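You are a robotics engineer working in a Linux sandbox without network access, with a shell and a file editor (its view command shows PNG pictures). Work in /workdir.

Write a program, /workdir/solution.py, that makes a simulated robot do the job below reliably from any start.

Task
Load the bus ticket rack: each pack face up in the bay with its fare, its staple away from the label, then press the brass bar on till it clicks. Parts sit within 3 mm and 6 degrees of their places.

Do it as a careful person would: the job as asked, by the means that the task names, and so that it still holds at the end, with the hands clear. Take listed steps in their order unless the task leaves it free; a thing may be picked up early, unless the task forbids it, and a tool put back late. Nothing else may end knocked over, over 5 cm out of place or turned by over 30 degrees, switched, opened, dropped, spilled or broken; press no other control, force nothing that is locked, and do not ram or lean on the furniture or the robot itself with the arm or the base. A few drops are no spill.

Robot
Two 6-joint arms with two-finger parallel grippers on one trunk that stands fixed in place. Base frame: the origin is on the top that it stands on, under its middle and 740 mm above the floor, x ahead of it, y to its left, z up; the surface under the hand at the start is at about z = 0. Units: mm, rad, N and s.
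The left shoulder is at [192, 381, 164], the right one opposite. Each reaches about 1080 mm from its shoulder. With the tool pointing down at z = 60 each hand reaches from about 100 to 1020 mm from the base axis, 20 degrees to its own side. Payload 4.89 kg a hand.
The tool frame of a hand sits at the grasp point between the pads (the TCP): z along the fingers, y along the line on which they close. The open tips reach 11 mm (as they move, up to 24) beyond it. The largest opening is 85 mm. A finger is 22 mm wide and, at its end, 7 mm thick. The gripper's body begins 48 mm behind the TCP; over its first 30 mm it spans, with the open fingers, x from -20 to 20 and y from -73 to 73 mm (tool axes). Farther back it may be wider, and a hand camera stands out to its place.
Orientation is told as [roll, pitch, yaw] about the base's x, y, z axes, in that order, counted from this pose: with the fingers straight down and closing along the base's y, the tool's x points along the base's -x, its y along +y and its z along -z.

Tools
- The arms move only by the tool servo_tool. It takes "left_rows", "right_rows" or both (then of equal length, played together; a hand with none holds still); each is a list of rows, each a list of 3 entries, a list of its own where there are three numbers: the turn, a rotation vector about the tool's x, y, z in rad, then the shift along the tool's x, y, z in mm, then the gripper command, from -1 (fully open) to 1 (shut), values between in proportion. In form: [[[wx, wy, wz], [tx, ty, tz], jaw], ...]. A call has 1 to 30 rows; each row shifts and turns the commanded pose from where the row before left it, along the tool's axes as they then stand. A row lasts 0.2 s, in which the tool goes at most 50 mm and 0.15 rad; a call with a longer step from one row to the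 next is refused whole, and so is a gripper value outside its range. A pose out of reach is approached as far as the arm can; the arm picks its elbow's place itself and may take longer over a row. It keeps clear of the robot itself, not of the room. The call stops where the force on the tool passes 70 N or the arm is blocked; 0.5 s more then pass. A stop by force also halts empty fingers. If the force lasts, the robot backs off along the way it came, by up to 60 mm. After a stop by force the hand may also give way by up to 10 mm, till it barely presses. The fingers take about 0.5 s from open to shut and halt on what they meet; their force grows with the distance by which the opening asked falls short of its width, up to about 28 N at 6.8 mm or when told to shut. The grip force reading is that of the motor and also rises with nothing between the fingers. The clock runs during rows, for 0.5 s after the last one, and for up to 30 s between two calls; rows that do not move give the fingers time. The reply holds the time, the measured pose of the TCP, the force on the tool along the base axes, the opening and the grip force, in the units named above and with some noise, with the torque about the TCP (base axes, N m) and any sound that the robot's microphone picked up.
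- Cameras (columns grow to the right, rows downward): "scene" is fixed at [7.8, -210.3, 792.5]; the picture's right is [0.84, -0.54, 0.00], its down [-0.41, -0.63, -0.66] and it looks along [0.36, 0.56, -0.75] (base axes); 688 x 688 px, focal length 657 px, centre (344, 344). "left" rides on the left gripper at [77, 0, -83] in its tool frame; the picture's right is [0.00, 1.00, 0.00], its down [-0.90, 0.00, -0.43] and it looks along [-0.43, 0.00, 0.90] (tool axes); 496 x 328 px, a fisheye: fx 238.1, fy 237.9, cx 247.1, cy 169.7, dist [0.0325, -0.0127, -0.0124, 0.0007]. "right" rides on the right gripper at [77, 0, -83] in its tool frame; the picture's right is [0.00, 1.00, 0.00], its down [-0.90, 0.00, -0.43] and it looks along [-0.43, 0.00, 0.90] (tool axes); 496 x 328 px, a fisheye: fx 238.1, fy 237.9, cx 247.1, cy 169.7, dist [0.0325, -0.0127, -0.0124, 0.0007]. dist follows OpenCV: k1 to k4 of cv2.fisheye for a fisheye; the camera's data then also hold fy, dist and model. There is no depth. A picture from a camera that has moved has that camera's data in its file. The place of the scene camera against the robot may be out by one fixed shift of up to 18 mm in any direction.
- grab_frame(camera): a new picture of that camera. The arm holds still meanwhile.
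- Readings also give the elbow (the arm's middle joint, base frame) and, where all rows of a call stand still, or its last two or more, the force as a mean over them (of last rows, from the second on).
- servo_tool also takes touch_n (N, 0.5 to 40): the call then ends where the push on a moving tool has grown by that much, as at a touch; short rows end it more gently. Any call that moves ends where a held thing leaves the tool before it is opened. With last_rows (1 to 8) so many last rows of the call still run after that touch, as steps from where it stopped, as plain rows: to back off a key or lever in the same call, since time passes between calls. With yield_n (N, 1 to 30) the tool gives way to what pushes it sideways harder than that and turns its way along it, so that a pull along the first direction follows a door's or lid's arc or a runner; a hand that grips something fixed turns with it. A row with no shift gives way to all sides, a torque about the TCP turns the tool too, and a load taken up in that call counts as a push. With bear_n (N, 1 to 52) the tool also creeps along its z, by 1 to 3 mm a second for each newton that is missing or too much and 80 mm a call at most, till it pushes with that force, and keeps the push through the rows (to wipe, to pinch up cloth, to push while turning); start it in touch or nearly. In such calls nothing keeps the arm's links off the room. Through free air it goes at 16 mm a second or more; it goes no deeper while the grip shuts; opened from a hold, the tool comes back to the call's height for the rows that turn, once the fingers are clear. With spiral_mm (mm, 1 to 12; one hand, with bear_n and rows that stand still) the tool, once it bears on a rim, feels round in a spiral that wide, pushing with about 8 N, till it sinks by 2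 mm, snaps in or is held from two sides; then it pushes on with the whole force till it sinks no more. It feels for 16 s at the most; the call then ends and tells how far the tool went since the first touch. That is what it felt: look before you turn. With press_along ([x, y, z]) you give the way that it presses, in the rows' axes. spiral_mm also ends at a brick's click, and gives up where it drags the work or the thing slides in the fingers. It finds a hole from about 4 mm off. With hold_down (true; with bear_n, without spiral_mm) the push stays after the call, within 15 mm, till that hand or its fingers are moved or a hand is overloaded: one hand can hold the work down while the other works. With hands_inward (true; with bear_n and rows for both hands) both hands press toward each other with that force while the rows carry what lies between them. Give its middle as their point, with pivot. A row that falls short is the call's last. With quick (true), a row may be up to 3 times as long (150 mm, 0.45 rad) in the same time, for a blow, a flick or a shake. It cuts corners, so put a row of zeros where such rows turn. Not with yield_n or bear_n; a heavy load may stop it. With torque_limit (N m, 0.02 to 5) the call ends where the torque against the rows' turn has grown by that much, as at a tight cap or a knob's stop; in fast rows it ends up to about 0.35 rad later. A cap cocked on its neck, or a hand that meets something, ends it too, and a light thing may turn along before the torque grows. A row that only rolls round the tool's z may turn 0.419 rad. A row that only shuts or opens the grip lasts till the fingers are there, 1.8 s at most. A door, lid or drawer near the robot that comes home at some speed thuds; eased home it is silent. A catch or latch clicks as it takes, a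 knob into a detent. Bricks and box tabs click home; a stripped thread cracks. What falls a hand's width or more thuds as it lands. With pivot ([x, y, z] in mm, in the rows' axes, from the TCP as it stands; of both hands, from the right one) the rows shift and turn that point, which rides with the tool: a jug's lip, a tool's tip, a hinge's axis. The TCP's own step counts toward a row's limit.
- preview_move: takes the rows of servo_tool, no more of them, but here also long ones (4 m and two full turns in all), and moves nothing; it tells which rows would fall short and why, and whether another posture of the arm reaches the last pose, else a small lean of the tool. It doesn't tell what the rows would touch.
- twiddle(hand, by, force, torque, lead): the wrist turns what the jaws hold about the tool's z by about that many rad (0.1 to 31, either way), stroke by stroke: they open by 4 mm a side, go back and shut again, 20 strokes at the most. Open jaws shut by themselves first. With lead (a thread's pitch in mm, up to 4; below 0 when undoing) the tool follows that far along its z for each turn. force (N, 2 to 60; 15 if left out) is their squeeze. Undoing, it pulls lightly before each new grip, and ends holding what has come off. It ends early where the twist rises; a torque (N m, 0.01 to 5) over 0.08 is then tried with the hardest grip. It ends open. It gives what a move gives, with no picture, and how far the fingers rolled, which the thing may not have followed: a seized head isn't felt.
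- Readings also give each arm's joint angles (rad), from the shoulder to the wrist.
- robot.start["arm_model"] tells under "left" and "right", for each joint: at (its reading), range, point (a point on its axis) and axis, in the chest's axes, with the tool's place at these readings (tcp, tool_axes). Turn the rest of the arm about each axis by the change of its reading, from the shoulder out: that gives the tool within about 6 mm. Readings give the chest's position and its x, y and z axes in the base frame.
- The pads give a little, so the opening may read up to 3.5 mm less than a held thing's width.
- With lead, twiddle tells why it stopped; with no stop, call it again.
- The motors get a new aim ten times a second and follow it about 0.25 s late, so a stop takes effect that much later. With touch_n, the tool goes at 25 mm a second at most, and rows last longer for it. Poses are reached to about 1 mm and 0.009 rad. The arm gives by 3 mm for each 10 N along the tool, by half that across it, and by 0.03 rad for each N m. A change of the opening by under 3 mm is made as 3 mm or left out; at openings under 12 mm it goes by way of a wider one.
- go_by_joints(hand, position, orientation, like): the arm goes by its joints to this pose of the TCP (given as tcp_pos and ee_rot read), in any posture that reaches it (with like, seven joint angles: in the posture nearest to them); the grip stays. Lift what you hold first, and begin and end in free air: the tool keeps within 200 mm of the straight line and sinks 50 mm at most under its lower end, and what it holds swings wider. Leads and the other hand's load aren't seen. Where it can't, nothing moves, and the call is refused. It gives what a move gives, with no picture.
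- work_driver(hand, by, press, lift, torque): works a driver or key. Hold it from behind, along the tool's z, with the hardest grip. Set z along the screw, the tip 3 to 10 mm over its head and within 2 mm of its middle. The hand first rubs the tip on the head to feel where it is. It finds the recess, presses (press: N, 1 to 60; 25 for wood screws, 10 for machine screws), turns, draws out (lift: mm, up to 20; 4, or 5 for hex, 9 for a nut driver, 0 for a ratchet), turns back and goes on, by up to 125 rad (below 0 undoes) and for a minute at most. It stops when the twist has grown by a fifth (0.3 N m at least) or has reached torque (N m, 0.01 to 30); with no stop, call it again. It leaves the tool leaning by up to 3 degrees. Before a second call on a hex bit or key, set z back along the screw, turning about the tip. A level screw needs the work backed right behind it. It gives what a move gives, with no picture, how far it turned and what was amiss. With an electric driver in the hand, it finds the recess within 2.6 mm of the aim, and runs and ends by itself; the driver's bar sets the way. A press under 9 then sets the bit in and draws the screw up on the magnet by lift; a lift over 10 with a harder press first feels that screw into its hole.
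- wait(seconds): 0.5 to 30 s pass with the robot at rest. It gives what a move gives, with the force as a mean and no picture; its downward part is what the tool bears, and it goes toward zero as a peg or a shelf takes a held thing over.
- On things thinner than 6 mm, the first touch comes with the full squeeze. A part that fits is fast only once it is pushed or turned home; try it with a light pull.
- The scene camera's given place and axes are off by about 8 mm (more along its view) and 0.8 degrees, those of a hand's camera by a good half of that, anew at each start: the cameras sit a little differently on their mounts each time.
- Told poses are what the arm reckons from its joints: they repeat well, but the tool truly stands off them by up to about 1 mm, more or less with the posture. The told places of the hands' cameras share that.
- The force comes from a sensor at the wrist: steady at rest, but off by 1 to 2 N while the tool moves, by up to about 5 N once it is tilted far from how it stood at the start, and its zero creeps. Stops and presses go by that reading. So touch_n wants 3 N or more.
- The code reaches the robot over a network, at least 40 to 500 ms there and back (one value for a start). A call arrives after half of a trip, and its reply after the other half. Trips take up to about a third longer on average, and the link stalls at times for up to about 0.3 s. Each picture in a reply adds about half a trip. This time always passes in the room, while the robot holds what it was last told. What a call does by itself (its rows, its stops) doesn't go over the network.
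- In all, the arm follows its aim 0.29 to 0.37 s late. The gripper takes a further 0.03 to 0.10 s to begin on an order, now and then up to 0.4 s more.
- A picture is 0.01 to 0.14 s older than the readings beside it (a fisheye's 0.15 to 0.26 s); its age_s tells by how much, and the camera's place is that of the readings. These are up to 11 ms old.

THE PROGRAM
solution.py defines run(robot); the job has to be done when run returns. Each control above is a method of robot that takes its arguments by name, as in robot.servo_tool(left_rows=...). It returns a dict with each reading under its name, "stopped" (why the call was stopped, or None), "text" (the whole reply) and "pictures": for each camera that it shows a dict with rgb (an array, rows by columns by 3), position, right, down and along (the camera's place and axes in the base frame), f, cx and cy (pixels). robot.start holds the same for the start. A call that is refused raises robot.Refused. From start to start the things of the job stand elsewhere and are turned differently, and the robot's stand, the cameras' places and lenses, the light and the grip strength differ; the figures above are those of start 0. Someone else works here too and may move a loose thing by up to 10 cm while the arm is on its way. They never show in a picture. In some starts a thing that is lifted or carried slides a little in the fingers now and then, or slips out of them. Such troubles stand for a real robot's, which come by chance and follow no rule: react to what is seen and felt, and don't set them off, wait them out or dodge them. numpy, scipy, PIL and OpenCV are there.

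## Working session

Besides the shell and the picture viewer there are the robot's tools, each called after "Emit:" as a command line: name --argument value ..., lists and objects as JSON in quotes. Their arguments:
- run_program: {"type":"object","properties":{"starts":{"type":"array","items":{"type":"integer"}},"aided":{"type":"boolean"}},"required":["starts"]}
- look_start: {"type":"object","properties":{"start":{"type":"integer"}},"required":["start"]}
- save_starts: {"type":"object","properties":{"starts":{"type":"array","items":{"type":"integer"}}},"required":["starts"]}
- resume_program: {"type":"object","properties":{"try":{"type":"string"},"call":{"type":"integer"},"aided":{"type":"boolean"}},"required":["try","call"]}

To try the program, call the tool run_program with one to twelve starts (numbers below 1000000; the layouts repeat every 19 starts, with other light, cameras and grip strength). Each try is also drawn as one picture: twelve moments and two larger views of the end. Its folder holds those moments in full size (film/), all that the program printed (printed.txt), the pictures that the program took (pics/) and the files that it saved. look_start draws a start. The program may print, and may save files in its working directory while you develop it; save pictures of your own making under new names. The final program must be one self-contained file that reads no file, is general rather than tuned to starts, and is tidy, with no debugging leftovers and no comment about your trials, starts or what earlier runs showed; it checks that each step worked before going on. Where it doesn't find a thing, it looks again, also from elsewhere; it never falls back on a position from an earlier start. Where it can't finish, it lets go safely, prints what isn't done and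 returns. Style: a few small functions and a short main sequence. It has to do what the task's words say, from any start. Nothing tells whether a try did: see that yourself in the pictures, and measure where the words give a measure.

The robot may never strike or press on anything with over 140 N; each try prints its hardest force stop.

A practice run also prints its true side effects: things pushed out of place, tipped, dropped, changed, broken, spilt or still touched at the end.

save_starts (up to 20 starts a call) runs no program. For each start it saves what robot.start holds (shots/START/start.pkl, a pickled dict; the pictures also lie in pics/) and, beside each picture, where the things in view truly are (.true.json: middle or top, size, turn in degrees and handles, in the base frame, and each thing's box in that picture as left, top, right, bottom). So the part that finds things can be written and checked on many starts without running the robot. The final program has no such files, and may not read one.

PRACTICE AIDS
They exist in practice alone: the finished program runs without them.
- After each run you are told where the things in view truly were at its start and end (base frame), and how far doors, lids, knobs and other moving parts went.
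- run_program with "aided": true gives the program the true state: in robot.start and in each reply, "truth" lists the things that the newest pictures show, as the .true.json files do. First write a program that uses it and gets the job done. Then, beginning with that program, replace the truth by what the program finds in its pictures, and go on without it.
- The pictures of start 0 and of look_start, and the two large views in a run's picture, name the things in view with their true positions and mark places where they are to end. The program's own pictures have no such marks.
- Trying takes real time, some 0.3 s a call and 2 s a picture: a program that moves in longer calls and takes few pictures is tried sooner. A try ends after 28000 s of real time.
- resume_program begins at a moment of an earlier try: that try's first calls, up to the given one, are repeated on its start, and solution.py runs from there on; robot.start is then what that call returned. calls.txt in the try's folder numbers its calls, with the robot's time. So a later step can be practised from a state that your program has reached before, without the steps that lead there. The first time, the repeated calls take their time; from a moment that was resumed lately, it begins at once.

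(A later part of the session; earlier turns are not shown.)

Emit:
run_program --starts '[19,20,22,30,32,36]' --aided true

```text
start 19: the program crashed; ended at 274 s after 144 calls; force stops 0; side effects: tr green is still touched; picture: runs/008_start19/film.png
truly, at the start (base frame, mm): ticket rack middle [373.0, 225.0, 23.0], turned -87.0 degrees; cream ticket pack middle [213.0, 200.0, 7.0], turned 85.0 degrees; yellow ticket pack middle [366.0, 474.0, 7.0], turned -10.0 degrees; purple ticket pack middle [225.0, 112.0, 7.0], turned -42.0 degrees; orange ticket pack middle [260.0, 342.0, 7.0], turned -92.0 degrees; green ticket pack middle [96.0, 313.0, 7.0], turned -102.0 degrees; blue ticket pack middle [234.0, 285.0, 7.0], turned -106.0 degrees; keeper bar middle [468.0, 239.0, 11.0], turned -89.0 degrees; leaflet middle [618.0, 213.0, 133.0], turned -93.0 degrees; letter r block middle [325.0, -112.0, 12.0], turned -101.0 degrees; letter u block middle [260.0, -112.0, 12.0], turned -83.0 degrees; letter j block middle [390.0, -175.0, 12.0], turned -93.0 degrees; letter l block middle [325.0, -175.0, 12.0], turned -96.0 degrees; letter k block middle [455.0, -175.0, 12.0], turned -95.0 degrees; letter u block middle [260.0, -175.0, 12.0], turned -101.0 degrees
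truly, at the end (base frame, mm): ticket rack middle [373.0, 225.0, 23.0], turned -87.0 degrees; cream ticket pack middle [373.0, 350.0, 27.0], turned -87.0 degrees; yellow ticket pack middle [376.0, 300.0, 27.0], turned -87.0 degrees; purple ticket pack middle [379.0, 251.0, 27.0], turned -87.0 degrees; orange ticket pack middle [381.0, 200.0, 27.0], turned -87.0 degrees; green ticket pack middle [79.0, 319.0, 7.0], turned -98.0 degrees; blue ticket pack middle [234.0, 285.0, 7.0], turned -106.0 degrees; keeper bar middle [468.0, 239.0, 11.0], turned -89.0 degrees
0 [20.0, 34.0]
purple ticket pack [225. 112.] right
218 grip True [225.2 112.1  28.7] [-0.1 -0.2 48. ] [ 0.2 -0.9  0.6] [0.12 0.07 0.01] 31.9 []
223 held [379.1 250.5  84.9] [0.  0.  3.2] [-0.5 -0.6 -0.7] [ 0.08 -0.09  0.  ] 31.9 []
      true [378.0, 251.0, 63.0] -87.0 0 [56.0, 70.0]
227 touch want [379.4 250.4  48.9] [379.1 250.8  51.4] [-0.1  0.   2.9] [ 0.3 -1.1 -0.6] [0.03 0.01 0.01] 31.9 []
228 bear [379.  250.8  48.8] [ 0.  -0.1  2.9] [-1.3 -2.4  9.1] [-0.05  0.    0.05] 31.9 []
      true [379.0, 251.0, 27.0] -87.0 0 [20.0, 34.0]
orange ticket pack [260. 342.] right
243 grip True [259.9 341.7  28.6] [-0.1  0.2 -1.8] [ 0.  -0.5  0.1] [ 0.07 -0.03  0.01] 31.9 []
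247 held [381.5 199.8  84.3] [ 0.  -0.1  2.8] [ 0.1  0.  -0.2] [-0.02  0.01 -0.01] 31.9 []
      true [381.0, 200.0, 63.0] -87.0 0 [56.0, 70.0]
251 touch want [382.  200.4  48.3] [381.7 200.3  48.4] [0.  0.  2.8] [ 0.  -0.3  0.8] [ 0.05  0.02 -0.01] 31.9 []
      true [381.0, 200.0, 27.0] -87.0 0 [20.0, 34.0]
  candidate 2 [438. -20.] (64, np.float64(-5.0))
green ticket pack [ 96. 313.] right
258 go miss right hand would fall short: row 3 (row 3: the arm would meet the robot's body; short by 12.0 mm and 0.017 rad; no clear posture reaches the last pose from here; it does with the tool turned by [0.052, 0.244, 0.087] rad about the base axes) [382.1 200.9  84.1] [0.  0.  3.3] [ 0.2 -0.3 -0.1] [ 0.04  0.03 -0.01] 82.8 []
274 grip False [112.  301.3  40. ] [  0.2 -19.4  73.6] [ 0.5 -2.5 24.8] [0.07 0.13 0.03] 0.0 []
Traceback (most recent call last):
  File "solution.py", line 135, in run
    try: job(robot,log)
         ~~~^^^^^^^^^^^
  File "solution.py", line 215, in job
    h.move(up(g))
    ~~~~~~^^^^^^^
  File "solution.py", line 111, in move
    if self.servo(rows[i:i + 30], **options):
       ~~~~~~~~~~^^^^^^^^^^^^^^^^^^^^^^^^^^^
  File "solution.py", line 94, in servo
    self.reply = self.robot.servo_tool(**{self.side + "_rows": rows}, **options)
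                 ~~~~~~~~~~~~~~~~~~~~~^^^^^^^^^^^^^^^^^^^^^^^^^^^^^^^^^^^^^^^^^^
Refused: row 1 steps farther than a row can; nothing moved

start 20: the program ran to its end; ended at 368 s after 175 calls; force stops 0; side effects: none; picture: runs/008_start20/film.png
truly, at the start (base frame, mm): ticket rack middle [371.0, 253.0, 23.0], turned -88.0 degrees; cream ticket pack middle [142.0, 242.0, 7.0], turned 162.0 degrees; yellow ticket pack middle [229.0, 269.0, 7.0], turned -168.0 degrees; purple ticket pack middle [194.0, -40.0, 7.0], turned 24.0 degrees; orange ticket pack middle [169.0, 349.0, 7.0], turned 99.0 degrees; green ticket pack middle [205.0, 61.0, 7.0], turned 25.0 degrees; blue ticket pack middle [260.0, 458.0, 7.0], turned -102.0 degrees; keeper bar middle [470.0, 341.0, 11.0], turned 91.0 degrees; leaflet middle [627.0, 280.0, 133.0], turned -90.0 degrees; letter r block middle [325.0, -112.0, 12.0], turned -101.0 degrees; letter k block middle [455.0, -175.0, 12.0], turned -95.0 degrees; letter j block middle [390.0, -175.0, 12.0], turned -93.0 degrees; letter u block middle [260.0, -112.0, 12.0], turned -83.0 degrees; letter l block middle [325.0, -175.0, 12.0], turned -96.0 degrees
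truly, at the end (base frame, mm): ticket rack middle [371.0, 254.0, 23.0], turned -88.0 degrees; cream ticket pack middle [374.0, 379.0, 27.0], turned -88.0 degrees; yellow ticket pack middle [376.0, 330.0, 27.0], turned -88.0 degrees; purple ticket pack middle [378.0, 279.0, 27.0], turned -87.0 degrees; orange ticket pack middle [380.0, 230.0, 27.0], turned -88.0 degrees; green ticket pack middle [381.0, 179.0, 27.0], turned -88.0 degrees; blue ticket pack middle [382.0, 130.0, 27.0], turned -88.0 degrees; keeper bar middle [392.0, 255.0, 46.0], turned 92.0 degrees; leaflet middle [627.0, 280.0, 133.0], turned -90.0 degrees; letter r block middle [325.0, -112.0, 12.0], turned -101.0 degrees; letter u block middle [260.0, -112.0, 12.0], turned -83.0 degrees; letter j block middle [390.0, -175.0, 12.0], turned -93.0 degrees; letter l block middle [325.0, -175.0, 12.0], turned -96.0 degrees; letter k block middle [455.0, -175.0, 12.0], turned -95.0 degrees; letter u block middle [260.0, -175.0, 12.0], turned -101.0 degrees
(32, np.float64(-12.0))
orange ticket pack [169. 349.] right
205 grip True [183.8 352.5  27.8] [   0.2  -20.  -171.4] [ 0.  -0.3 -0.6] [ 0.01  0.05 -0.02] 31.9 []
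214 set down [194.8 232.5  28.5] [  -0.2  -20.2 -170.9] [0.2 0.3 0.2] [-0.05  0.08 -0.01] 31.9 []
      true [180.0, 230.0, 7.0] 99.0 0 [0.0, 14.0]
orange ticket pack [180. 230.] right
231 grip True [180.2 230.1  28.1] [ 1.00e-01  0.00e+00 -1.71e+02] [-0.6  0.2  0.6] [-0.03 -0.08  0.  ] 31.9 []
242 held [379.8 229.6  84.1] [-0.2 -0.1  2.1] [-1.1  0.1  0.1] [-0.03 -0.15 -0.01] 31.9 []
      true [380.0, 230.0, 63.0] -88.0 0 [56.0, 70.0]
247 touch want [379.6 229.3  48.1] [379.1 229.5  50.9] [-0.1 -0.2  2.1] [-1.6  0.  -0.1] [-0.03 -0.07 -0.02] 31.9 []
248 bear [379.2 229.5  48. ] [0. 0. 2.] [-2.4 -2.3  9.1] [-0.09 -0.01 -0.03] 31.9 []
      true [380.0, 230.0, 27.0] -88.0 0 [20.0, 34.0]
green ticket pack [205.  61.] right
270 grip True [204.1  61.4  28.4] [ 1.000e-01 -3.000e-01  1.149e+02] [-0.2 -0.1  0.7] [-0.01 -0.01  0.02] 31.9 []
278 held [381.4 179.1  84.5] [ 0.2 -0.3  2. ] [-0.8 -0.2  0.3] [ 0.02 -0.1  -0.01] 31.9 []
      true [381.0, 179.0, 63.0] -88.0 0 [56.0, 70.0]
283 touch want [381.4 179.3  48.5] [381.1 179.3  48.3] [-0.1 -0.1  2. ] [-0.9 -0.3  0.9] [ 0.03 -0.11  0.02] 31.9 []
      true [381.0, 179.0, 27.0] -88.0 0 [20.0, 34.0]
  candidate 1 [168.   0.] (32, 0)
blue ticket pack [260. 458.] right
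307 grip True [260.8 457.6  29.5] [-3.000e-01 -1.000e-01  1.679e+02] [-1.  0.  1.] [ 0.01 -0.11  0.02] 31.9 []
313 held [383.1 129.5  85.1] [ 0.00e+00  1.00e-01 -1.78e+02] [-0.5  0.3  0.1] [-0.04 -0.06  0.  ] 31.9 []
      true [382.0, 130.0, 63.0] -88.0 0 [56.0, 70.0]
318 touch want [383.1 129.3  49.1] [383.  129.5  49.5] [ 0.00e+00  1.00e-01 -1.78e+02] [-0.8 -0.2  0.9] [ 0.01 -0.11  0.  ] 31.9 []
      true [382.0, 129.0, 27.0] -88.0 0 [20.0, 34.0]
341 grip True [470.2 341.   30.5] [ 0.1 -0.1  0.9] [-0.8 -0.1  1. ] [ 0.14 -0.08  0.02] 17.9 []
345 held [392.6 254.3  91.9] [0.  0.1 1.9] [-0.1  0.3 -1.7] [-0.03  0.01 -0.01] 17.9 []
      true [392.0, 254.0, 72.0] 92.0 0 [61.0, 83.0]
352 touch [392.9 254.8  66.6] [0.  0.1 1.9] [-0.7  0.3 -1.6] [-0.04 -0.08  0.01] 17.9 []
354 bear 10 [393.  254.9  66.3] [0. 0. 2.] [-2.1 -2.   7.3] [-0.06 -0.05  0.04] 17.9 []
357 bear 20 [393.1 255.1  66.2] [0. 0. 2.] [-4.  -5.2 16.7] [-0.15  0.04  0.06] 17.9 []
360 bear 30 [393.1 254.5  63.6] [0. 0. 2.] [-5.9 -8.2 27.3] [-0.23  0.12  0.03] 17.9 ['heard: snap']
      true [392.0, 255.0, 46.0] 92.0 0 [35.0, 57.0]

start 22: the program ran to its end; ended at 349 s after 180 calls; force stops 0; side effects: none; picture: runs/008_start22/film.png
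truly, at the start (base frame, mm): ticket rack middle [383.0, 228.0, 23.0], turned -91.0 degrees; cream ticket pack middle [277.0, 386.0, 7.0], turned -87.0 degrees; yellow ticket pack middle [167.0, 216.0, 7.0], turned -174.0 degrees; purple ticket pack middle [239.0, 67.0, 7.0], turned 156.0 degrees; orange ticket pack middle [204.0, 427.0, 7.0], turned 170.0 degrees; green ticket pack middle [266.0, 150.0, 7.0], turned -85.0 degrees; blue ticket pack middle [219.0, 321.0, 7.0], turned -109.0 degrees; keeper bar middle [491.0, 268.0, 11.0], turned -96.0 degrees; leaflet middle [634.0, 220.0, 133.0], turned -90.0 degrees; letter k block middle [455.0, -175.0, 12.0], turned -95.0 degrees; letter r block middle [325.0, -112.0, 12.0], turned -101.0 degrees; letter j block middle [390.0, -175.0, 12.0], turned -93.0 degrees; letter l block middle [325.0, -175.0, 12.0], turned -96.0 degrees; letter u block middle [260.0, -112.0, 12.0], turned -83.0 degrees; letter u block middle [260.0, -175.0, 12.0], turned -101.0 degrees
truly, at the end (base frame, mm): ticket rack middle [382.0, 228.0, 23.0], turned -91.0 degrees; cream ticket pack middle [391.0, 353.0, 27.0], turned -90.0 degrees; yellow ticket pack middle [390.0, 303.0, 27.0], turned -91.0 degrees; purple ticket pack middle [389.0, 253.0, 27.0], turned -90.0 degrees; orange ticket pack middle [389.0, 203.0, 27.0], turned -91.0 degrees; green ticket pack middle [388.0, 153.0, 27.0], turned -91.0 degrees; blue ticket pack middle [388.0, 103.0, 27.0], turned -91.0 degrees; keeper bar middle [403.0, 227.0, 46.0], turned -91.0 degrees; leaflet middle [634.0, 220.0, 133.0], turned -90.0 degrees; letter r block middle [325.0, -112.0, 12.0], turned -101.0 degrees; letter u block middle [260.0, -112.0, 12.0], turned -83.0 degrees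; letter j block middle [390.0, -175.0, 12.0], turned -93.0 degrees; letter l block middle [325.0, -175.0, 12.0], turned -96.0 degrees; letter k block middle [455.0, -175.0, 12.0], turned -95.0 degrees; letter u block middle [260.0, -175.0, 12.0], turned -101.0 degrees
389.0, 253.0, 27.0] -90.0 0 [20.0, 34.0]
  candidate 2 [530. -20.] (64, np.float64(-5.0))
orange ticket pack [204. 427.] right
206 grip True [209.9 426.   24.2] [ -0.2 -20.1 169.9] [-1.4 -0.4  2.7] [ 0.04 -0.17 -0.01] 63.9 []
215 set down [186.4  -0.4  26.4] [  0.  -20.1 170.2] [-1.1 -0.3  1.6] [ 0.17 -0.1  -0.02] 63.9 []
      true [181.0, 0.0, 7.0] 170.0 0 [0.0, 14.0]
orange ticket pack [181.   0.] right
242 grip True [181.5   0.2  28. ] [ 1.000e-01 -1.000e-01 -1.001e+02] [-0.5 -0.5  0.7] [ 0.05 -0.07  0.02] 32.1 []
250 held [389.  203.4  83.9] [-0.1  0.1 -0.9] [-1.2 -0.3 -0.4] [ 0.03 -0.18  0.02] 32.1 []
      true [389.0, 203.0, 60.0] -91.0 0 [53.0, 67.0]
255 touch want [389.3 202.9  50.9] [389.2 203.   50.2] [-0.1  0.1 -0.9] [-0.4 -0.2  0.9] [ 0.04 -0.08  0.04] 32.1 []
      true [389.0, 203.0, 27.0] -91.0 0 [20.0, 34.0]
green ticket pack [266. 150.] right
272 grip True [265.9 150.4  28.3] [0. 0. 5.] [-0.9 -0.3  0.3] [ 0.04 -0.11  0.05] 32.1 []
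276 held [388.6 152.5  84.3] [ 0.3  0.1 -1. ] [-0.8 -0.4 -0.6] [ 0.06 -0.12  0.01] 32.1 []
      true [388.0, 152.0, 63.0] -91.0 0 [56.0, 70.0]
281 touch want [388.4 152.9  48.3] [388.3 152.9  48.8] [ 0.  -0.3 -1. ] [-0.4 -0.4  0.4] [ 0.04 -0.04  0.01] 32.1 []
      true [388.0, 153.0, 27.0] -91.0 0 [20.0, 34.0]
blue ticket pack [219. 321.] right
298 grip True [219.  321.2  28.6] [ -0.2   0.1 -19. ] [-0.5  0.2  0.2] [-0.04 -0.05  0.03] 32.1 []
302 held [388.2 103.   83.7] [-0.1 -0.1 -0.9] [-0.6  0.  -0.4] [-0.01 -0.11  0.02] 32.1 []
      true [388.0, 103.0, 62.0] -91.0 0 [55.0, 69.0]
307 touch want [387.6 102.9  48.7] [388.1 103.   51.1] [-0.1 -0.1 -0.9] [-1.1 -0.5 -0.7] [ 0.03 -0.15  0.03] 32.1 []
309 bear [387.9 103.1  48.3] [-0.1  0.  -0.9] [-2.2 -2.4  9.8] [-0.07  0.02  0.05] 32.1 []
      true [388.0, 103.0, 27.0] -91.0 0 [20.0, 34.0]
323 grip True [490.9 267.6  31.9] [ 0.  -0.4 -6.3] [-1.1 -1.1  0.7] [ 0.06 -0.11  0.06] 18.0 []
327 held [403.9 227.7  92.5] [ 0.  -0.3 -1.2] [-0.2  0.1 -2.6] [-0.01 -0.03  0.02] 18.0 []
      true [403.0, 228.0, 72.0] -91.0 0 [61.0, 83.0]
334 touch [404.  227.9  67.8] [-0.1  0.3 -1.2] [-0.6 -0.2 -2.2] [ 0.02 -0.11  0.01] 18.0 []
336 bear 10 [404.2 228.1  67.6] [ 0.   0.3 -1.1] [-2.6 -3.2  8.3] [-0.1  -0.02  0.01] 18.0 []
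339 bear 20 [404.3 228.2  67.5] [ 0.   0.3 -1.1] [-4.4 -5.5 17.9] [-0.08 -0.02  0.03] 18.0 []
342 bear 30 [404.1 227.7  63.9] [ 0.   0.1 -1.2] [ -5.2 -11.3  26.7] [-0.12  0.01  0.03] 18.0 ['heard: snap']
      true [403.0, 227.0, 46.0] -91.0 0 [35.0, 57.0]

start 30: the program ran to its end; ended at 375 s after 180 calls; force stops 0; side effects: none; picture: runs/008_start30/film.png
truly, at the start (base frame, mm): ticket rack middle [367.0, 162.0, 23.0], turned 91.0 degrees; cream ticket pack middle [173.0, 158.0, 7.0], turned -170.0 degrees; yellow ticket pack middle [256.0, 297.0, 7.0], turned 99.0 degrees; purple ticket pack middle [133.0, 248.0, 7.0], turned -168.0 degrees; orange ticket pack middle [183.0, 370.0, 7.0], turned -49.0 degrees; green ticket pack middle [247.0, 155.0, 7.0], turned 21.0 degrees; blue ticket pack middle [283.0, -82.0, 7.0], turned -7.0 degrees; keeper bar middle [481.0, 103.0, 11.0], turned 93.0 degrees; leaflet middle [629.0, 184.0, 133.0], turned -93.0 degrees; letter r block middle [325.0, -162.0, 12.0], turned -101.0 degrees; letter k block middle [455.0, -225.0, 12.0], turned -95.0 degrees; letter j block middle [390.0, -225.0, 12.0], turned -93.0 degrees; letter u block middle [260.0, -162.0, 12.0], turned -83.0 degrees; letter l block middle [325.0, -225.0, 12.0], turned -96.0 degrees; letter u block middle [260.0, -225.0, 12.0], turned -101.0 degrees
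truly, at the end (base frame, mm): ticket rack middle [367.0, 162.0, 23.0], turned 91.0 degrees; cream ticket pack middle [362.0, 38.0, 27.0], turned 91.0 degrees; yellow ticket pack middle [361.0, 87.0, 27.0], turned 91.0 degrees; purple ticket pack middle [360.0, 137.0, 27.0], turned 91.0 degrees; orange ticket pack middle [360.0, 188.0, 27.0], turned 91.0 degrees; green ticket pack middle [358.0, 238.0, 27.0], turned 91.0 degrees; blue ticket pack middle [357.0, 287.0, 27.0], turned 91.0 degrees; keeper bar middle [488.0, 105.0, 11.0], turned 93.0 degrees; leaflet middle [629.0, 184.0, 133.0], turned -93.0 degrees; letter r block middle [325.0, -162.0, 12.0], turned -101.0 degrees; letter u block middle [260.0, -162.0, 12.0], turned -83.0 degrees; letter j block middle [390.0, -225.0, 12.0], turned -93.0 degrees
 0.   0.01] 32.0 []
      true [360.0, 137.0, 27.0] 91.0 0 [20.0, 34.0]
  candidate 2 [491. -20.] (64, np.float64(-5.0))
orange ticket pack [183. 370.] right
212 grip True [185.6 365.2  22.4] [-1.000e-01 -2.000e+01  1.312e+02] [-1.3 -1.1  0.7] [ 0.15 -0.23 -0.05] 64.0 []
222 set down [183.4  15.2  25.5] [  0.  -20.1 131.2] [-0.8 -1.2  1.5] [ 0.24 -0.15 -0.08] 64.0 []
      true [180.0, 20.0, 7.0] -49.0 0 [0.0, 14.0]
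orange ticket pack [180.  20.] right
243 grip True [180.   20.1  28.4] [ 0.   0.1 40.9] [ 0.1 -0.2  0.4] [ 0.02 -0.02  0.01] 32.0 []
253 held [358.5 186.8  84.1] [ 1.000e-01  1.000e-01 -1.791e+02] [-0.2 -0.2 -0.3] [ 0.04 -0.05 -0.01] 32.0 []
      true [359.0, 187.0, 63.0] 91.0 0 [56.0, 70.0]
258 touch want [358.8 186.9  48.1] [358.7 187.2  48.3] [ 1.000e-01  1.000e-01 -1.791e+02] [-0.1 -0.2  0.3] [ 0.05 -0.03  0.  ] 32.0 []
      true [360.0, 187.0, 27.0] 91.0 0 [20.0, 34.0]
green ticket pack [247. 155.] right
278 grip True [247.5 154.5  27.6] [1.00e-01 0.00e+00 1.11e+02] [-0.2  0.3  0.1] [-0.01 -0.03  0.02] 32.0 []
285 held [357.7 237.1  84.6] [-1.00e-01  0.00e+00 -1.79e+02] [-0.3 -0.3 -0.4] [ 0.07 -0.07  0.  ] 32.0 []
      true [358.0, 237.0, 64.0] 91.0 0 [57.0, 71.0]
290 touch want [357.9 236.9  47.6] [357.6 237.3  47.6] [-1.00e-01  0.00e+00 -1.79e+02] [0.1 0.3 1. ] [-0.03 -0.01  0.  ] 32.0 []
      true [358.0, 238.0, 27.0] 91.0 0 [20.0, 34.0]
blue ticket pack [283. -82.] right
311 grip True [283.2 -82.2  28.5] [-0.2  0.2 82.9] [-0.1  0.   0.3] [ 0.01 -0.05  0.02] 32.0 []
320 held [355.6 286.6  85.1] [ 1.000e-01  0.000e+00 -1.791e+02] [-0.2 -0.3 -0.3] [ 0.06 -0.05  0.02] 32.0 []
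      true [356.0, 287.0, 64.0] 91.0 1 [57.0, 71.0]
325 touch want [357.1 286.8  48.1] [357.3 286.7  48.6] [  -0.2    0.2 -179.1] [-0.3 -0.2  0.8] [ 0.08 -0.06 -0.01] 32.0 []
      true [357.0, 287.0, 27.0] 91.0 0 [20.0, 34.0]
347 grip True [481.1 102.8  31.8] [0.  0.  2.8] [-0.6 -1.1  0.2] [ 0.03 -0.06  0.01] 17.9 []
351 held [345.2 161.9  91.8] [ 0.  -0.1  1.2] [ 0.1 -0.1  0.2] [0.04 0.   0.  ] 0.0 []
      true [488.0, 105.0, 11.0] 93.0 0 [0.0, 22.0]
359 touch [345.2 161.8  63.7] [ 0.  -0.1  0.7] [0.1 0.  0.5] [ 0.03  0.   -0.01] 0.0 []
361 bear 10 [345.9 162.2  51.4] [ 0.  -0.2  0.7] [-2.  -2.8  9.5] [-0.05  0.    0.01] 0.0 []
364 bear 20 [346.1 162.3  51.2] [ 0.2 -0.3  0.7] [-2.5 -3.2 19.9] [-0.04  0.02  0.  ] 0.0 []
367 bear 30 [346.2 162.4  51.1] [ 0.2 -0.3  0.8] [-4.6 -5.8 29.4] [-0.09  0.07  0.03] 0.0 []
      true [488.0, 105.0, 11.0] 93.0 0 [0.0, 22.0]

start 32: the program ran to its end; ended at 346 s after 176 calls; force stops 0; side effects: none; picture: runs/008_start32/film.png
truly, at the start (base frame, mm): ticket rack middle [383.0, 220.0, 23.0], turned -89.0 degrees; cream ticket pack middle [276.0, 437.0, 7.0], turned 158.0 degrees; yellow ticket pack middle [263.0, 259.0, 7.0], turned -153.0 degrees; purple ticket pack middle [275.0, -5.0, 7.0], turned -83.0 degrees; orange ticket pack middle [281.0, 148.0, 7.0], turned -174.0 degrees; green ticket pack middle [117.0, 126.0, 7.0], turned 154.0 degrees; blue ticket pack middle [155.0, 346.0, 7.0], turned 159.0 degrees; keeper bar middle [473.0, 171.0, 11.0], turned -93.0 degrees; leaflet middle [623.0, 275.0, 133.0], turned -91.0 degrees; letter r block middle [325.0, -112.0, 12.0], turned -101.0 degrees; letter k block middle [455.0, -175.0, 12.0], turned -95.0 degrees; letter j block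 middle [390.0, -175.0, 12.0], turned -93.0 degrees; letter u block middle [260.0, -112.0, 12.0], turned -83.0 degrees; letter l block middle [325.0, -175.0, 12.0], turned -96.0 degrees; letter u block middle [260.0, -175.0, 12.0], turned -101.0 degrees
truly, at the end (base frame, mm): ticket rack middle [377.0, 217.0, 23.0], turned -89.0 degrees; cream ticket pack middle [383.0, 342.0, 27.0], turned -89.0 degrees; yellow ticket pack middle [384.0, 292.0, 27.0], turned -89.0 degrees; purple ticket pack middle [385.0, 242.0, 27.0], turned -90.0 degrees; orange ticket pack middle [386.0, 192.0, 27.0], turned -89.0 degrees; green ticket pack middle [386.0, 142.0, 27.0], turned -89.0 degrees; blue ticket pack middle [387.0, 92.0, 27.0], turned -88.0 degrees; keeper bar middle [399.0, 217.0, 46.0], turned -89.0 degrees; leaflet middle [623.0, 275.0, 133.0], turned -91.0 degrees; letter r block middle [325.0, -112.0, 12.0], turned -101.0 degrees; letter u block middle [260.0, -112.0, 12.0], turned -83.0 degrees; letter j block middle [390.0, -175.0, 12.0], turned -93.0 degrees; letter l block middle [325.0, -175.0, 12.0], turned -96.0 degrees; letter k block middle [455.0, -175.0, 12.0], turned -95.0 degrees; letter u block middle [260.0, -175.0, 12.0], turned -101.0 degrees
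] 31.9 []
      true [388.0, 193.0, 62.0] -88.0 0 [55.0, 70.0]
192 touch want [388.6 193.3  48.9] [388.8 193.2  50.7] [-0.1  0.1  1.9] [ 0.1 -0.4 -0.6] [-0.08  0.05 -0.03] 31.9 []
      true [388.0, 193.0, 27.0] -88.0 0 [20.0, 34.0]
green ticket pack [117. 126.] right
214 grip True [117.  125.5  28.6] [ 1.000e-01  1.000e-01 -1.159e+02] [-0.5  0.3  0.5] [-0.04 -0.07  0.02] 31.9 []
225 held [389.6 143.3  84.1] [-0.2 -0.1  2.1] [-0.5  0.   0.4] [-0.01 -0.07  0.01] 31.9 []
      true [389.0, 143.0, 63.0] -88.0 0 [55.0, 70.0]
229 touch want [390.4 143.3  48.1] [390.2 143.5  51.7] [-0.2 -0.3  2. ] [-0.2 -0.3  1.3] [0.03 0.02 0.01] 31.9 []
230 bear [390.3 143.2  48.6] [0.1 0.1 2. ] [-0.2 -0.8  1.2] [-0.05  0.07 -0.02] 31.9 []
      true [390.0, 143.0, 27.0] -88.0 0 [20.0, 34.0]
  candidate 2 [519. -20.] (64, np.float64(-5.0))
blue ticket pack [155. 346.] right
249 grip True [160.9 344.4  22. ] [-1.000e-01 -1.980e+01  1.589e+02] [ 0.7 -0.5 -0.3] [ 0.1   0.1  -0.02] 64.0 []
257 set down [186.5  -2.4  22.3] [ 1.000e-01 -1.980e+01  1.591e+02] [ 1.1 -1.   0. ] [ 0.15  0.11 -0.05] 64.0 []
      true [180.0, 0.0, 7.0] 159.0 0 [0.0, 14.0]
blue ticket pack [180.   0.] right
281 grip True [180.    0.2  28. ] [   0.     0.2 -111.1] [0.  0.1 1.1] [-0.01 -0.02  0.04] 31.9 []
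289 held [392.3  93.3  83.9] [0.  0.  2.1] [0.2 0.1 0.1] [-0.02  0.03  0.02] 31.9 []
      true [392.0, 94.0, 63.0] -88.0 0 [56.0, 70.0]
293 touch want [392.1  93.3  47.9] [392.3  93.3  51.7] [ 0.  -0.1  2.1] [0.  0.6 1.6] [-0.06 -0.07  0.03] 31.9 []
294 bear [392.3  93.4  51.4] [ 0.1 -0.4  2.1] [-2.  -0.8  7.4] [-0.05 -0.21  0.  ] 31.9 []
312 spiral [386.9  91.5  47.8] [0.1 1.4 1.8] [-5.4  3.5  7.9] [-0.06 -0.13 -0.06] 31.9 ['the right tool went since the first touch: [-5.2, -2.2, -3.8]']
      true [387.0, 92.0, 27.0] -88.0 0 [20.0, 34.0]
324 grip True [472.6 171.5  31.2] [ 0.1 -0.1 -2.8] [-0.2  0.1  0.3] [ 0.07 -0.04  0.09] 18.1 []
327 held [398.6 216.7  91.7] [ 0.1 -0.2  0.9] [ 0.5 -0.1 -2. ] [0.05 0.06 0.03] 18.1 []
      true [399.0, 217.0, 72.0] -89.0 0 [61.0, 83.0]
333 touch [398.3 216.8  66.8] [ 0.  -0.2  1. ] [ 0.3 -0.6 -2. ] [0.11 0.   0.06] 18.1 []
335 bear 10 [398.7 217.1  66.7] [ 0.1 -0.2  0.9] [-1.1 -2.5  8.2] [-0.07  0.08  0.03] 18.1 []
338 bear 20 [399.  217.5  66.5] [-0.2  0.   1. ] [-3.8 -6.4 18.6] [-0.09  0.1   0.02] 18.1 []
340 bear 30 [398.9 216.9  63.6] [-0.1 -0.1  1. ] [ -4.6 -11.   28. ] [-0.11  0.06  0.  ] 18.1 ['heard: snap']
      true [399.0, 217.0, 46.0] -89.0 0 [35.0, 57.0]

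start 36: the program ran to its end; ended at 397 s after 228 calls; force stops 0; side effects: none; picture: runs/008_start36/film.png
truly, at the start (base frame, mm): ticket rack middle [363.0, 201.0, 23.0], turned -80.0 degrees; cream ticket pack middle [133.0, 3.0, 7.0], turned -99.0 degrees; yellow ticket pack middle [322.0, 516.0, 7.0], turned 59.0 degrees; purple ticket pack middle [230.0, 114.0, 7.0], turned 176.0 degrees; orange ticket pack middle [187.0, 379.0, 7.0], turned 34.0 degrees; green ticket pack middle [105.0, 123.0, 7.0], turned 11.0 degrees; blue ticket pack middle [231.0, 225.0, 7.0], turned -153.0 degrees; keeper bar middle [472.0, 260.0, 11.0], turned -89.0 degrees; leaflet middle [622.0, 134.0, 133.0], turned -86.0 degrees; letter r block middle [325.0, -112.0, 12.0], turned -101.0 degrees; letter k block middle [455.0, -175.0, 12.0], turned -95.0 degrees; letter j block middle [390.0, -175.0, 12.0], turned -93.0 degrees; letter l block middle [325.0, -175.0, 12.0], turned -96.0 degrees; letter u block middle [260.0, -112.0, 12.0], turned -83.0 degrees; letter u block middle [260.0, -175.0, 12.0], turned -101.0 degrees; leaflet middle [639.0, -330.0, 133.0], turned -90.0 degrees
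truly, at the end (base frame, mm): ticket rack middle [365.0, 199.0, 23.0], turned -81.0 degrees; cream ticket pack middle [352.0, 324.0, 27.0], turned -80.0 degrees; yellow ticket pack middle [360.0, 274.0, 27.0], turned -80.0 degrees; purple ticket pack middle [369.0, 224.0, 27.0], turned -81.0 degrees; orange ticket pack middle [377.0, 176.0, 27.0], turned -81.0 degrees; green ticket pack middle [384.0, 126.0, 27.0], turned -81.0 degrees; blue ticket pack middle [393.0, 77.0, 27.0], turned -81.0 degrees; keeper bar middle [386.0, 202.0, 46.0], turned -81.0 degrees; leaflet middle [622.0, 134.0, 133.0], turned -86.0 degrees; letter r block middle [325.0, -112.0, 12.0], turned -101.0 degrees; letter u block middle [260.0, -112.0, 12.0], turned -83.0 degrees; letter j block middle [390.0, -175.0, 12.0], turned -93.0 degrees; letter l block middle [325.0, -175.0, 12.0], turned -96.0 degrees; letter k block middle [455.0, -175.0, 12.0], turned -95.0 degrees; letter u block middle [260.0, -175.0, 12.0], turned -101.0 degrees
 0.  -0.7  0.4] [0.1  0.01 0.  ] 0.0 ['stopped in row 10 (right hand): the held thing left the tool; the commanded pose is now the measured one']
281 held [309.9 170.5  83.7] [ 0.  -0.2 98.3] [ 0.  -0.7  0.4] [0.1  0.01 0.  ] 0.0 ['stopped in row 10 (right hand): the held thing left the tool; the commanded pose is now the measured one']
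      true [272.0, 156.0, 7.0] -159.0 180 [0.0, 14.0]
LOST
orange ticket pack [272. 156.] right
296 grip True [272.  156.1  28. ] [ -0.1   0.  -68.9] [ 0.  -0.9  0.2] [0.12 0.   0.01] 32.0 []
302 held [376.8 175.8  84. ] [-0.1  0.   9. ] [-0.4 -0.5 -0.7] [ 0.09 -0.06  0.01] 32.0 []
      true [377.0, 176.0, 63.0] -81.0 180 [56.0, 70.0]
306 touch want [376.6 175.5  48. ] [376.5 175.6  48. ] [-0.1  0.   9. ] [ 0.1 -0.8  0.2] [ 0.1  -0.01  0.03] 32.0 []
      true [377.0, 176.0, 27.0] -81.0 180 [20.0, 34.0]
green ticket pack [105. 123.] right
322 grip True [105.1 122.8  28.1] [1.000e-01 0.000e+00 1.009e+02] [-0.1 -1.2  0. ] [ 0.15 -0.01  0.01] 32.0 []
329 held [384.3 126.7  84. ] [ 0.  -0.2  9. ] [ 0.3 -0.1 -0.6] [0.   0.05 0.  ] 32.0 []
      true [384.0, 127.0, 63.0] -81.0 0 [56.0, 70.0]
333 touch want [384.4 126.1  48. ] [384.2 126.5  51.3] [ 0.  -0.2  9. ] [ 0.5 -1.7  0.5] [0.2  0.02 0.02] 32.0 []
334 bear [384.3 126.4  48.1] [ 0.  -0.1  9.1] [-0.4 -2.9  5.2] [0.15 0.11 0.06] 32.0 []
      true [384.0, 126.0, 27.0] -81.0 0 [20.0, 34.0]
blue ticket pack [231. 225.] right
351 grip True [231.2 225.3  27.7] [ -0.2   0.  -62.8] [ 0.1 -1.6 -0.1] [0.25 0.01 0.01] 32.0 []
358 held [392.6  76.6  83.2] [0.2 0.  9. ] [-0.2 -1.2 -0.4] [ 0.17 -0.01  0.  ] 32.0 []
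      true [392.0, 77.0, 61.0] -81.0 0 [54.0, 69.0]
362 touch want [392.2  76.8  49.2] [392.4  76.7  49. ] [0.2 0.  9. ] [-0.3 -0.4  0.3] [ 0.06 -0.03  0.01] 32.0 []
      true [392.0, 77.0, 27.0] -81.0 0 [20.0, 34.0]
374 grip True [471.6 259.7  31.3] [-0.2 -0.1  0.8] [-0.8 -0.5  0.1] [ 0.26 -0.06  0.02] 17.9 []
378 held [386.6 202.3  92.4] [0.2 0.3 9.1] [-0.7 -1.1 -1.5] [ 0.17 -0.07 -0.02] 17.9 []
      true [386.0, 202.0, 72.0] -81.0 1 [60.0, 84.0]
384 touch [386.7 202.6  67. ] [-0.3  0.   9.1] [ 0.  -0.4 -1.3] [ 0.   -0.03  0.02] 17.9 []
386 bear 10 [387.  202.9  66.7] [-0.2 -0.1  9.1] [-2.6 -3.1  8.7] [ 0.02 -0.09  0.03] 17.9 []
388 bear 20 [386.8 202.9  66.4] [-0.1 -0.1  9.1] [-3.7 -5.4 17.2] [0.04 0.   0.  ] 17.9 []
391 bear 30 [386.8 202.3  63.7] [ 0.  -0.1  9.1] [-5.4 -9.  27.6] [0.06 0.12 0.02] 17.9 ['heard: snap']
      true [386.0, 202.0, 46.0] -81.0 0 [35.0, 57.0]
```

```bash
cd /workdir; ls runs
```

```text
002_start18
003_start0
004_start0
005_start1
006_start0
007_start0
008_start19
008_start20
008_start22
008_start30
008_start32
008_start36
```

```bash
cd /workdir && ls && cat motion.py
```

```text
aided1.py
aided_tail.py
ba.npy
ba.py
lib.py
mot.py
motion.py
pics
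runs
shots
solution.py
start0
t.py
v
import numpy as np
from scipy.spatial.transform import Rotation

DOWN = np.diag([-1.0, 1.0, -1.0])
HUB = np.array([310.0, 170.0])
CARRY_Z = 84.0


def wrap(angle):
    return (angle + np.pi) % (2 * np.pi) - np.pi


def unit(angle):
    return np.array([np.cos(angle), np.sin(angle)])


def turn(axis, angle):
    return Rotation.from_euler(axis, angle).as_matrix()


def tip_reach(opening):
    return np.interp(opening, [0, 18, 32, 44, 64, 85], [24.1, 24.3, 23.3, 21.8, 17.8, 11.0])


class Hand:
    """One arm. Its poses are (x, y, z, yaw, lean); lean turns about the closing line."""

    def __init__(self, robot, side):
        self.robot, self.side = robot, side
        self.sign = 1 if side == "left" else -1
        self.base = np.array(robot.start["arm_model"][side]["point"][0][:2])
        self.reply = robot.start
        self.jaw = -1.0
        self.aim = self.frame()
        self.pose = np.r_[self.aim[0], self.read("ee_rot")[2], 0.0]

    def read(self, name):
        return np.array(self.reply[f"{self.side}_{name}"], float)

    def frame(self):
        return self.read("tcp_pos"), Rotation.from_euler("xyz", self.read("ee_rot")).as_matrix() @ DOWN

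    def heading(self, pose):
        """The way the arm points at this pose, which is the yaw of the wrist's middle."""
        d = pose[:2] + 242 * np.sin(pose[4]) * unit(pose[3]) - self.base
        angle = np.arctan2(d[1], d[0]) + self.sign * np.arcsin(min(1.0, 134 / np.hypot(*d)))
        return wrap(angle - self.sign * 0.8) + self.sign * 0.8

    def unwound(self, pose):
        pose = np.array(pose, float)
        middle = self.heading(pose)
        pose[3] = middle + wrap(pose[3] - middle)
        return pose

    def at_hub(self, pose):
        """The pose over the middle of the table with the wrist wound and leaning as given."""
        hub = np.r_[HUB, max(pose[2], CARRY_Z), pose[3:]]
        twist = np.clip(wrap(pose[3] - self.heading(pose)), -2.9, 2.9)
        for _ in range(4):
            hub[3] = self.heading(hub) + twist
        return hub

    def route(self, goal, *beyond):
        """A clear way to the goal from which the further poses are in reach, or None."""
        goal = self.unwound(goal)
        ways = [[self.at_hub(self.pose), self.at_hub(goal), goal]]
        if np.hypot(*(goal - self.pose)[3:]) < 0.7:
            ways.insert(0, [goal])
        return next((way for way in ways if self.can(*way, *beyond)), None)

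    def go(self, goal):
        way = self.route(goal)
        return way is not None and self.move(*way)

    def rows(self, poses, step=40.0, twist=0.13):
        rows, (p, r), last = [], self.aim, self.pose
        for pose in poses:
            d = pose - last
            count = int(np.ceil(max(np.linalg.norm(d[:3]) / step, np.hypot(*d[3:]) / twist, 1)))
            for k in range(1, count + 1):
                at = last + d * k / count
                q = turn("z", at[3]) @ DOWN @ turn("y", at[4])
                rows.append([Rotation.from_matrix(r.T @ q).as_rotvec().tolist(), (r.T @ (at[:3] - p)).tolist(), self.jaw])
                p, r = at[:3], q
            last = pose
        return rows, (p, r)

    def can(self, *poses):
        rows, _ = self.rows([self.unwound(p) for p in poses], step=400.0, twist=1.0)
        self.why = self.robot.preview_move(**{self.side + "_rows": rows})["text"]
        return "fall short" not in self.why

    def servo(self, rows, **options):
        self.reply = self.robot.servo_tool(**{self.side + "_rows": rows}, **options)
        return self.reply["stopped"]

    def still(self, count=2):
        return [[[0, 0, 0], [0, 0, 0], self.jaw]] * count

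    def resync(self):
        self.aim = self.frame()
        r = self.aim[1] @ turn("y", -self.pose[4]) @ DOWN
        self.pose = self.unwound(np.r_[self.aim[0], np.arctan2(r[1, 0], r[0, 0]), self.pose[4]])

    def move(self, *poses, step=40.0, **options):
        """Goes through the poses; tells whether it got to the last."""
        poses = [self.unwound(p) for p in poses]
        rows, aim = self.rows(poses, step)
        rows += self.still()
        for i in range(0, len(rows), 30):
            if self.servo(rows[i:i + 30], **options):
                self.resync()
                return False
        p, r = self.frame()
        miss = Rotation.from_matrix(aim[1].T @ r).as_rotvec()
        if np.linalg.norm(p - aim[0]) > 3 or np.linalg.norm(miss) > 0.03:
            self.resync()
            return False
        self.pose = poses[-1]
        self.aim = aim[0] + 0.25 * (p - aim[0]), aim[1] @ Rotation.from_rotvec(0.25 * miss).as_matrix()
        return True

    def to_height(self, z, **options):
        return self.move(np.r_[self.pose[:2], z, self.pose[3:]], **options)

    def open(self, opening):
        self.jaw = float(np.clip(1 - opening / 42.5, -1, 1))
        self.servo(self.still(3))
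        return float(self.read("gripper_width"))
```

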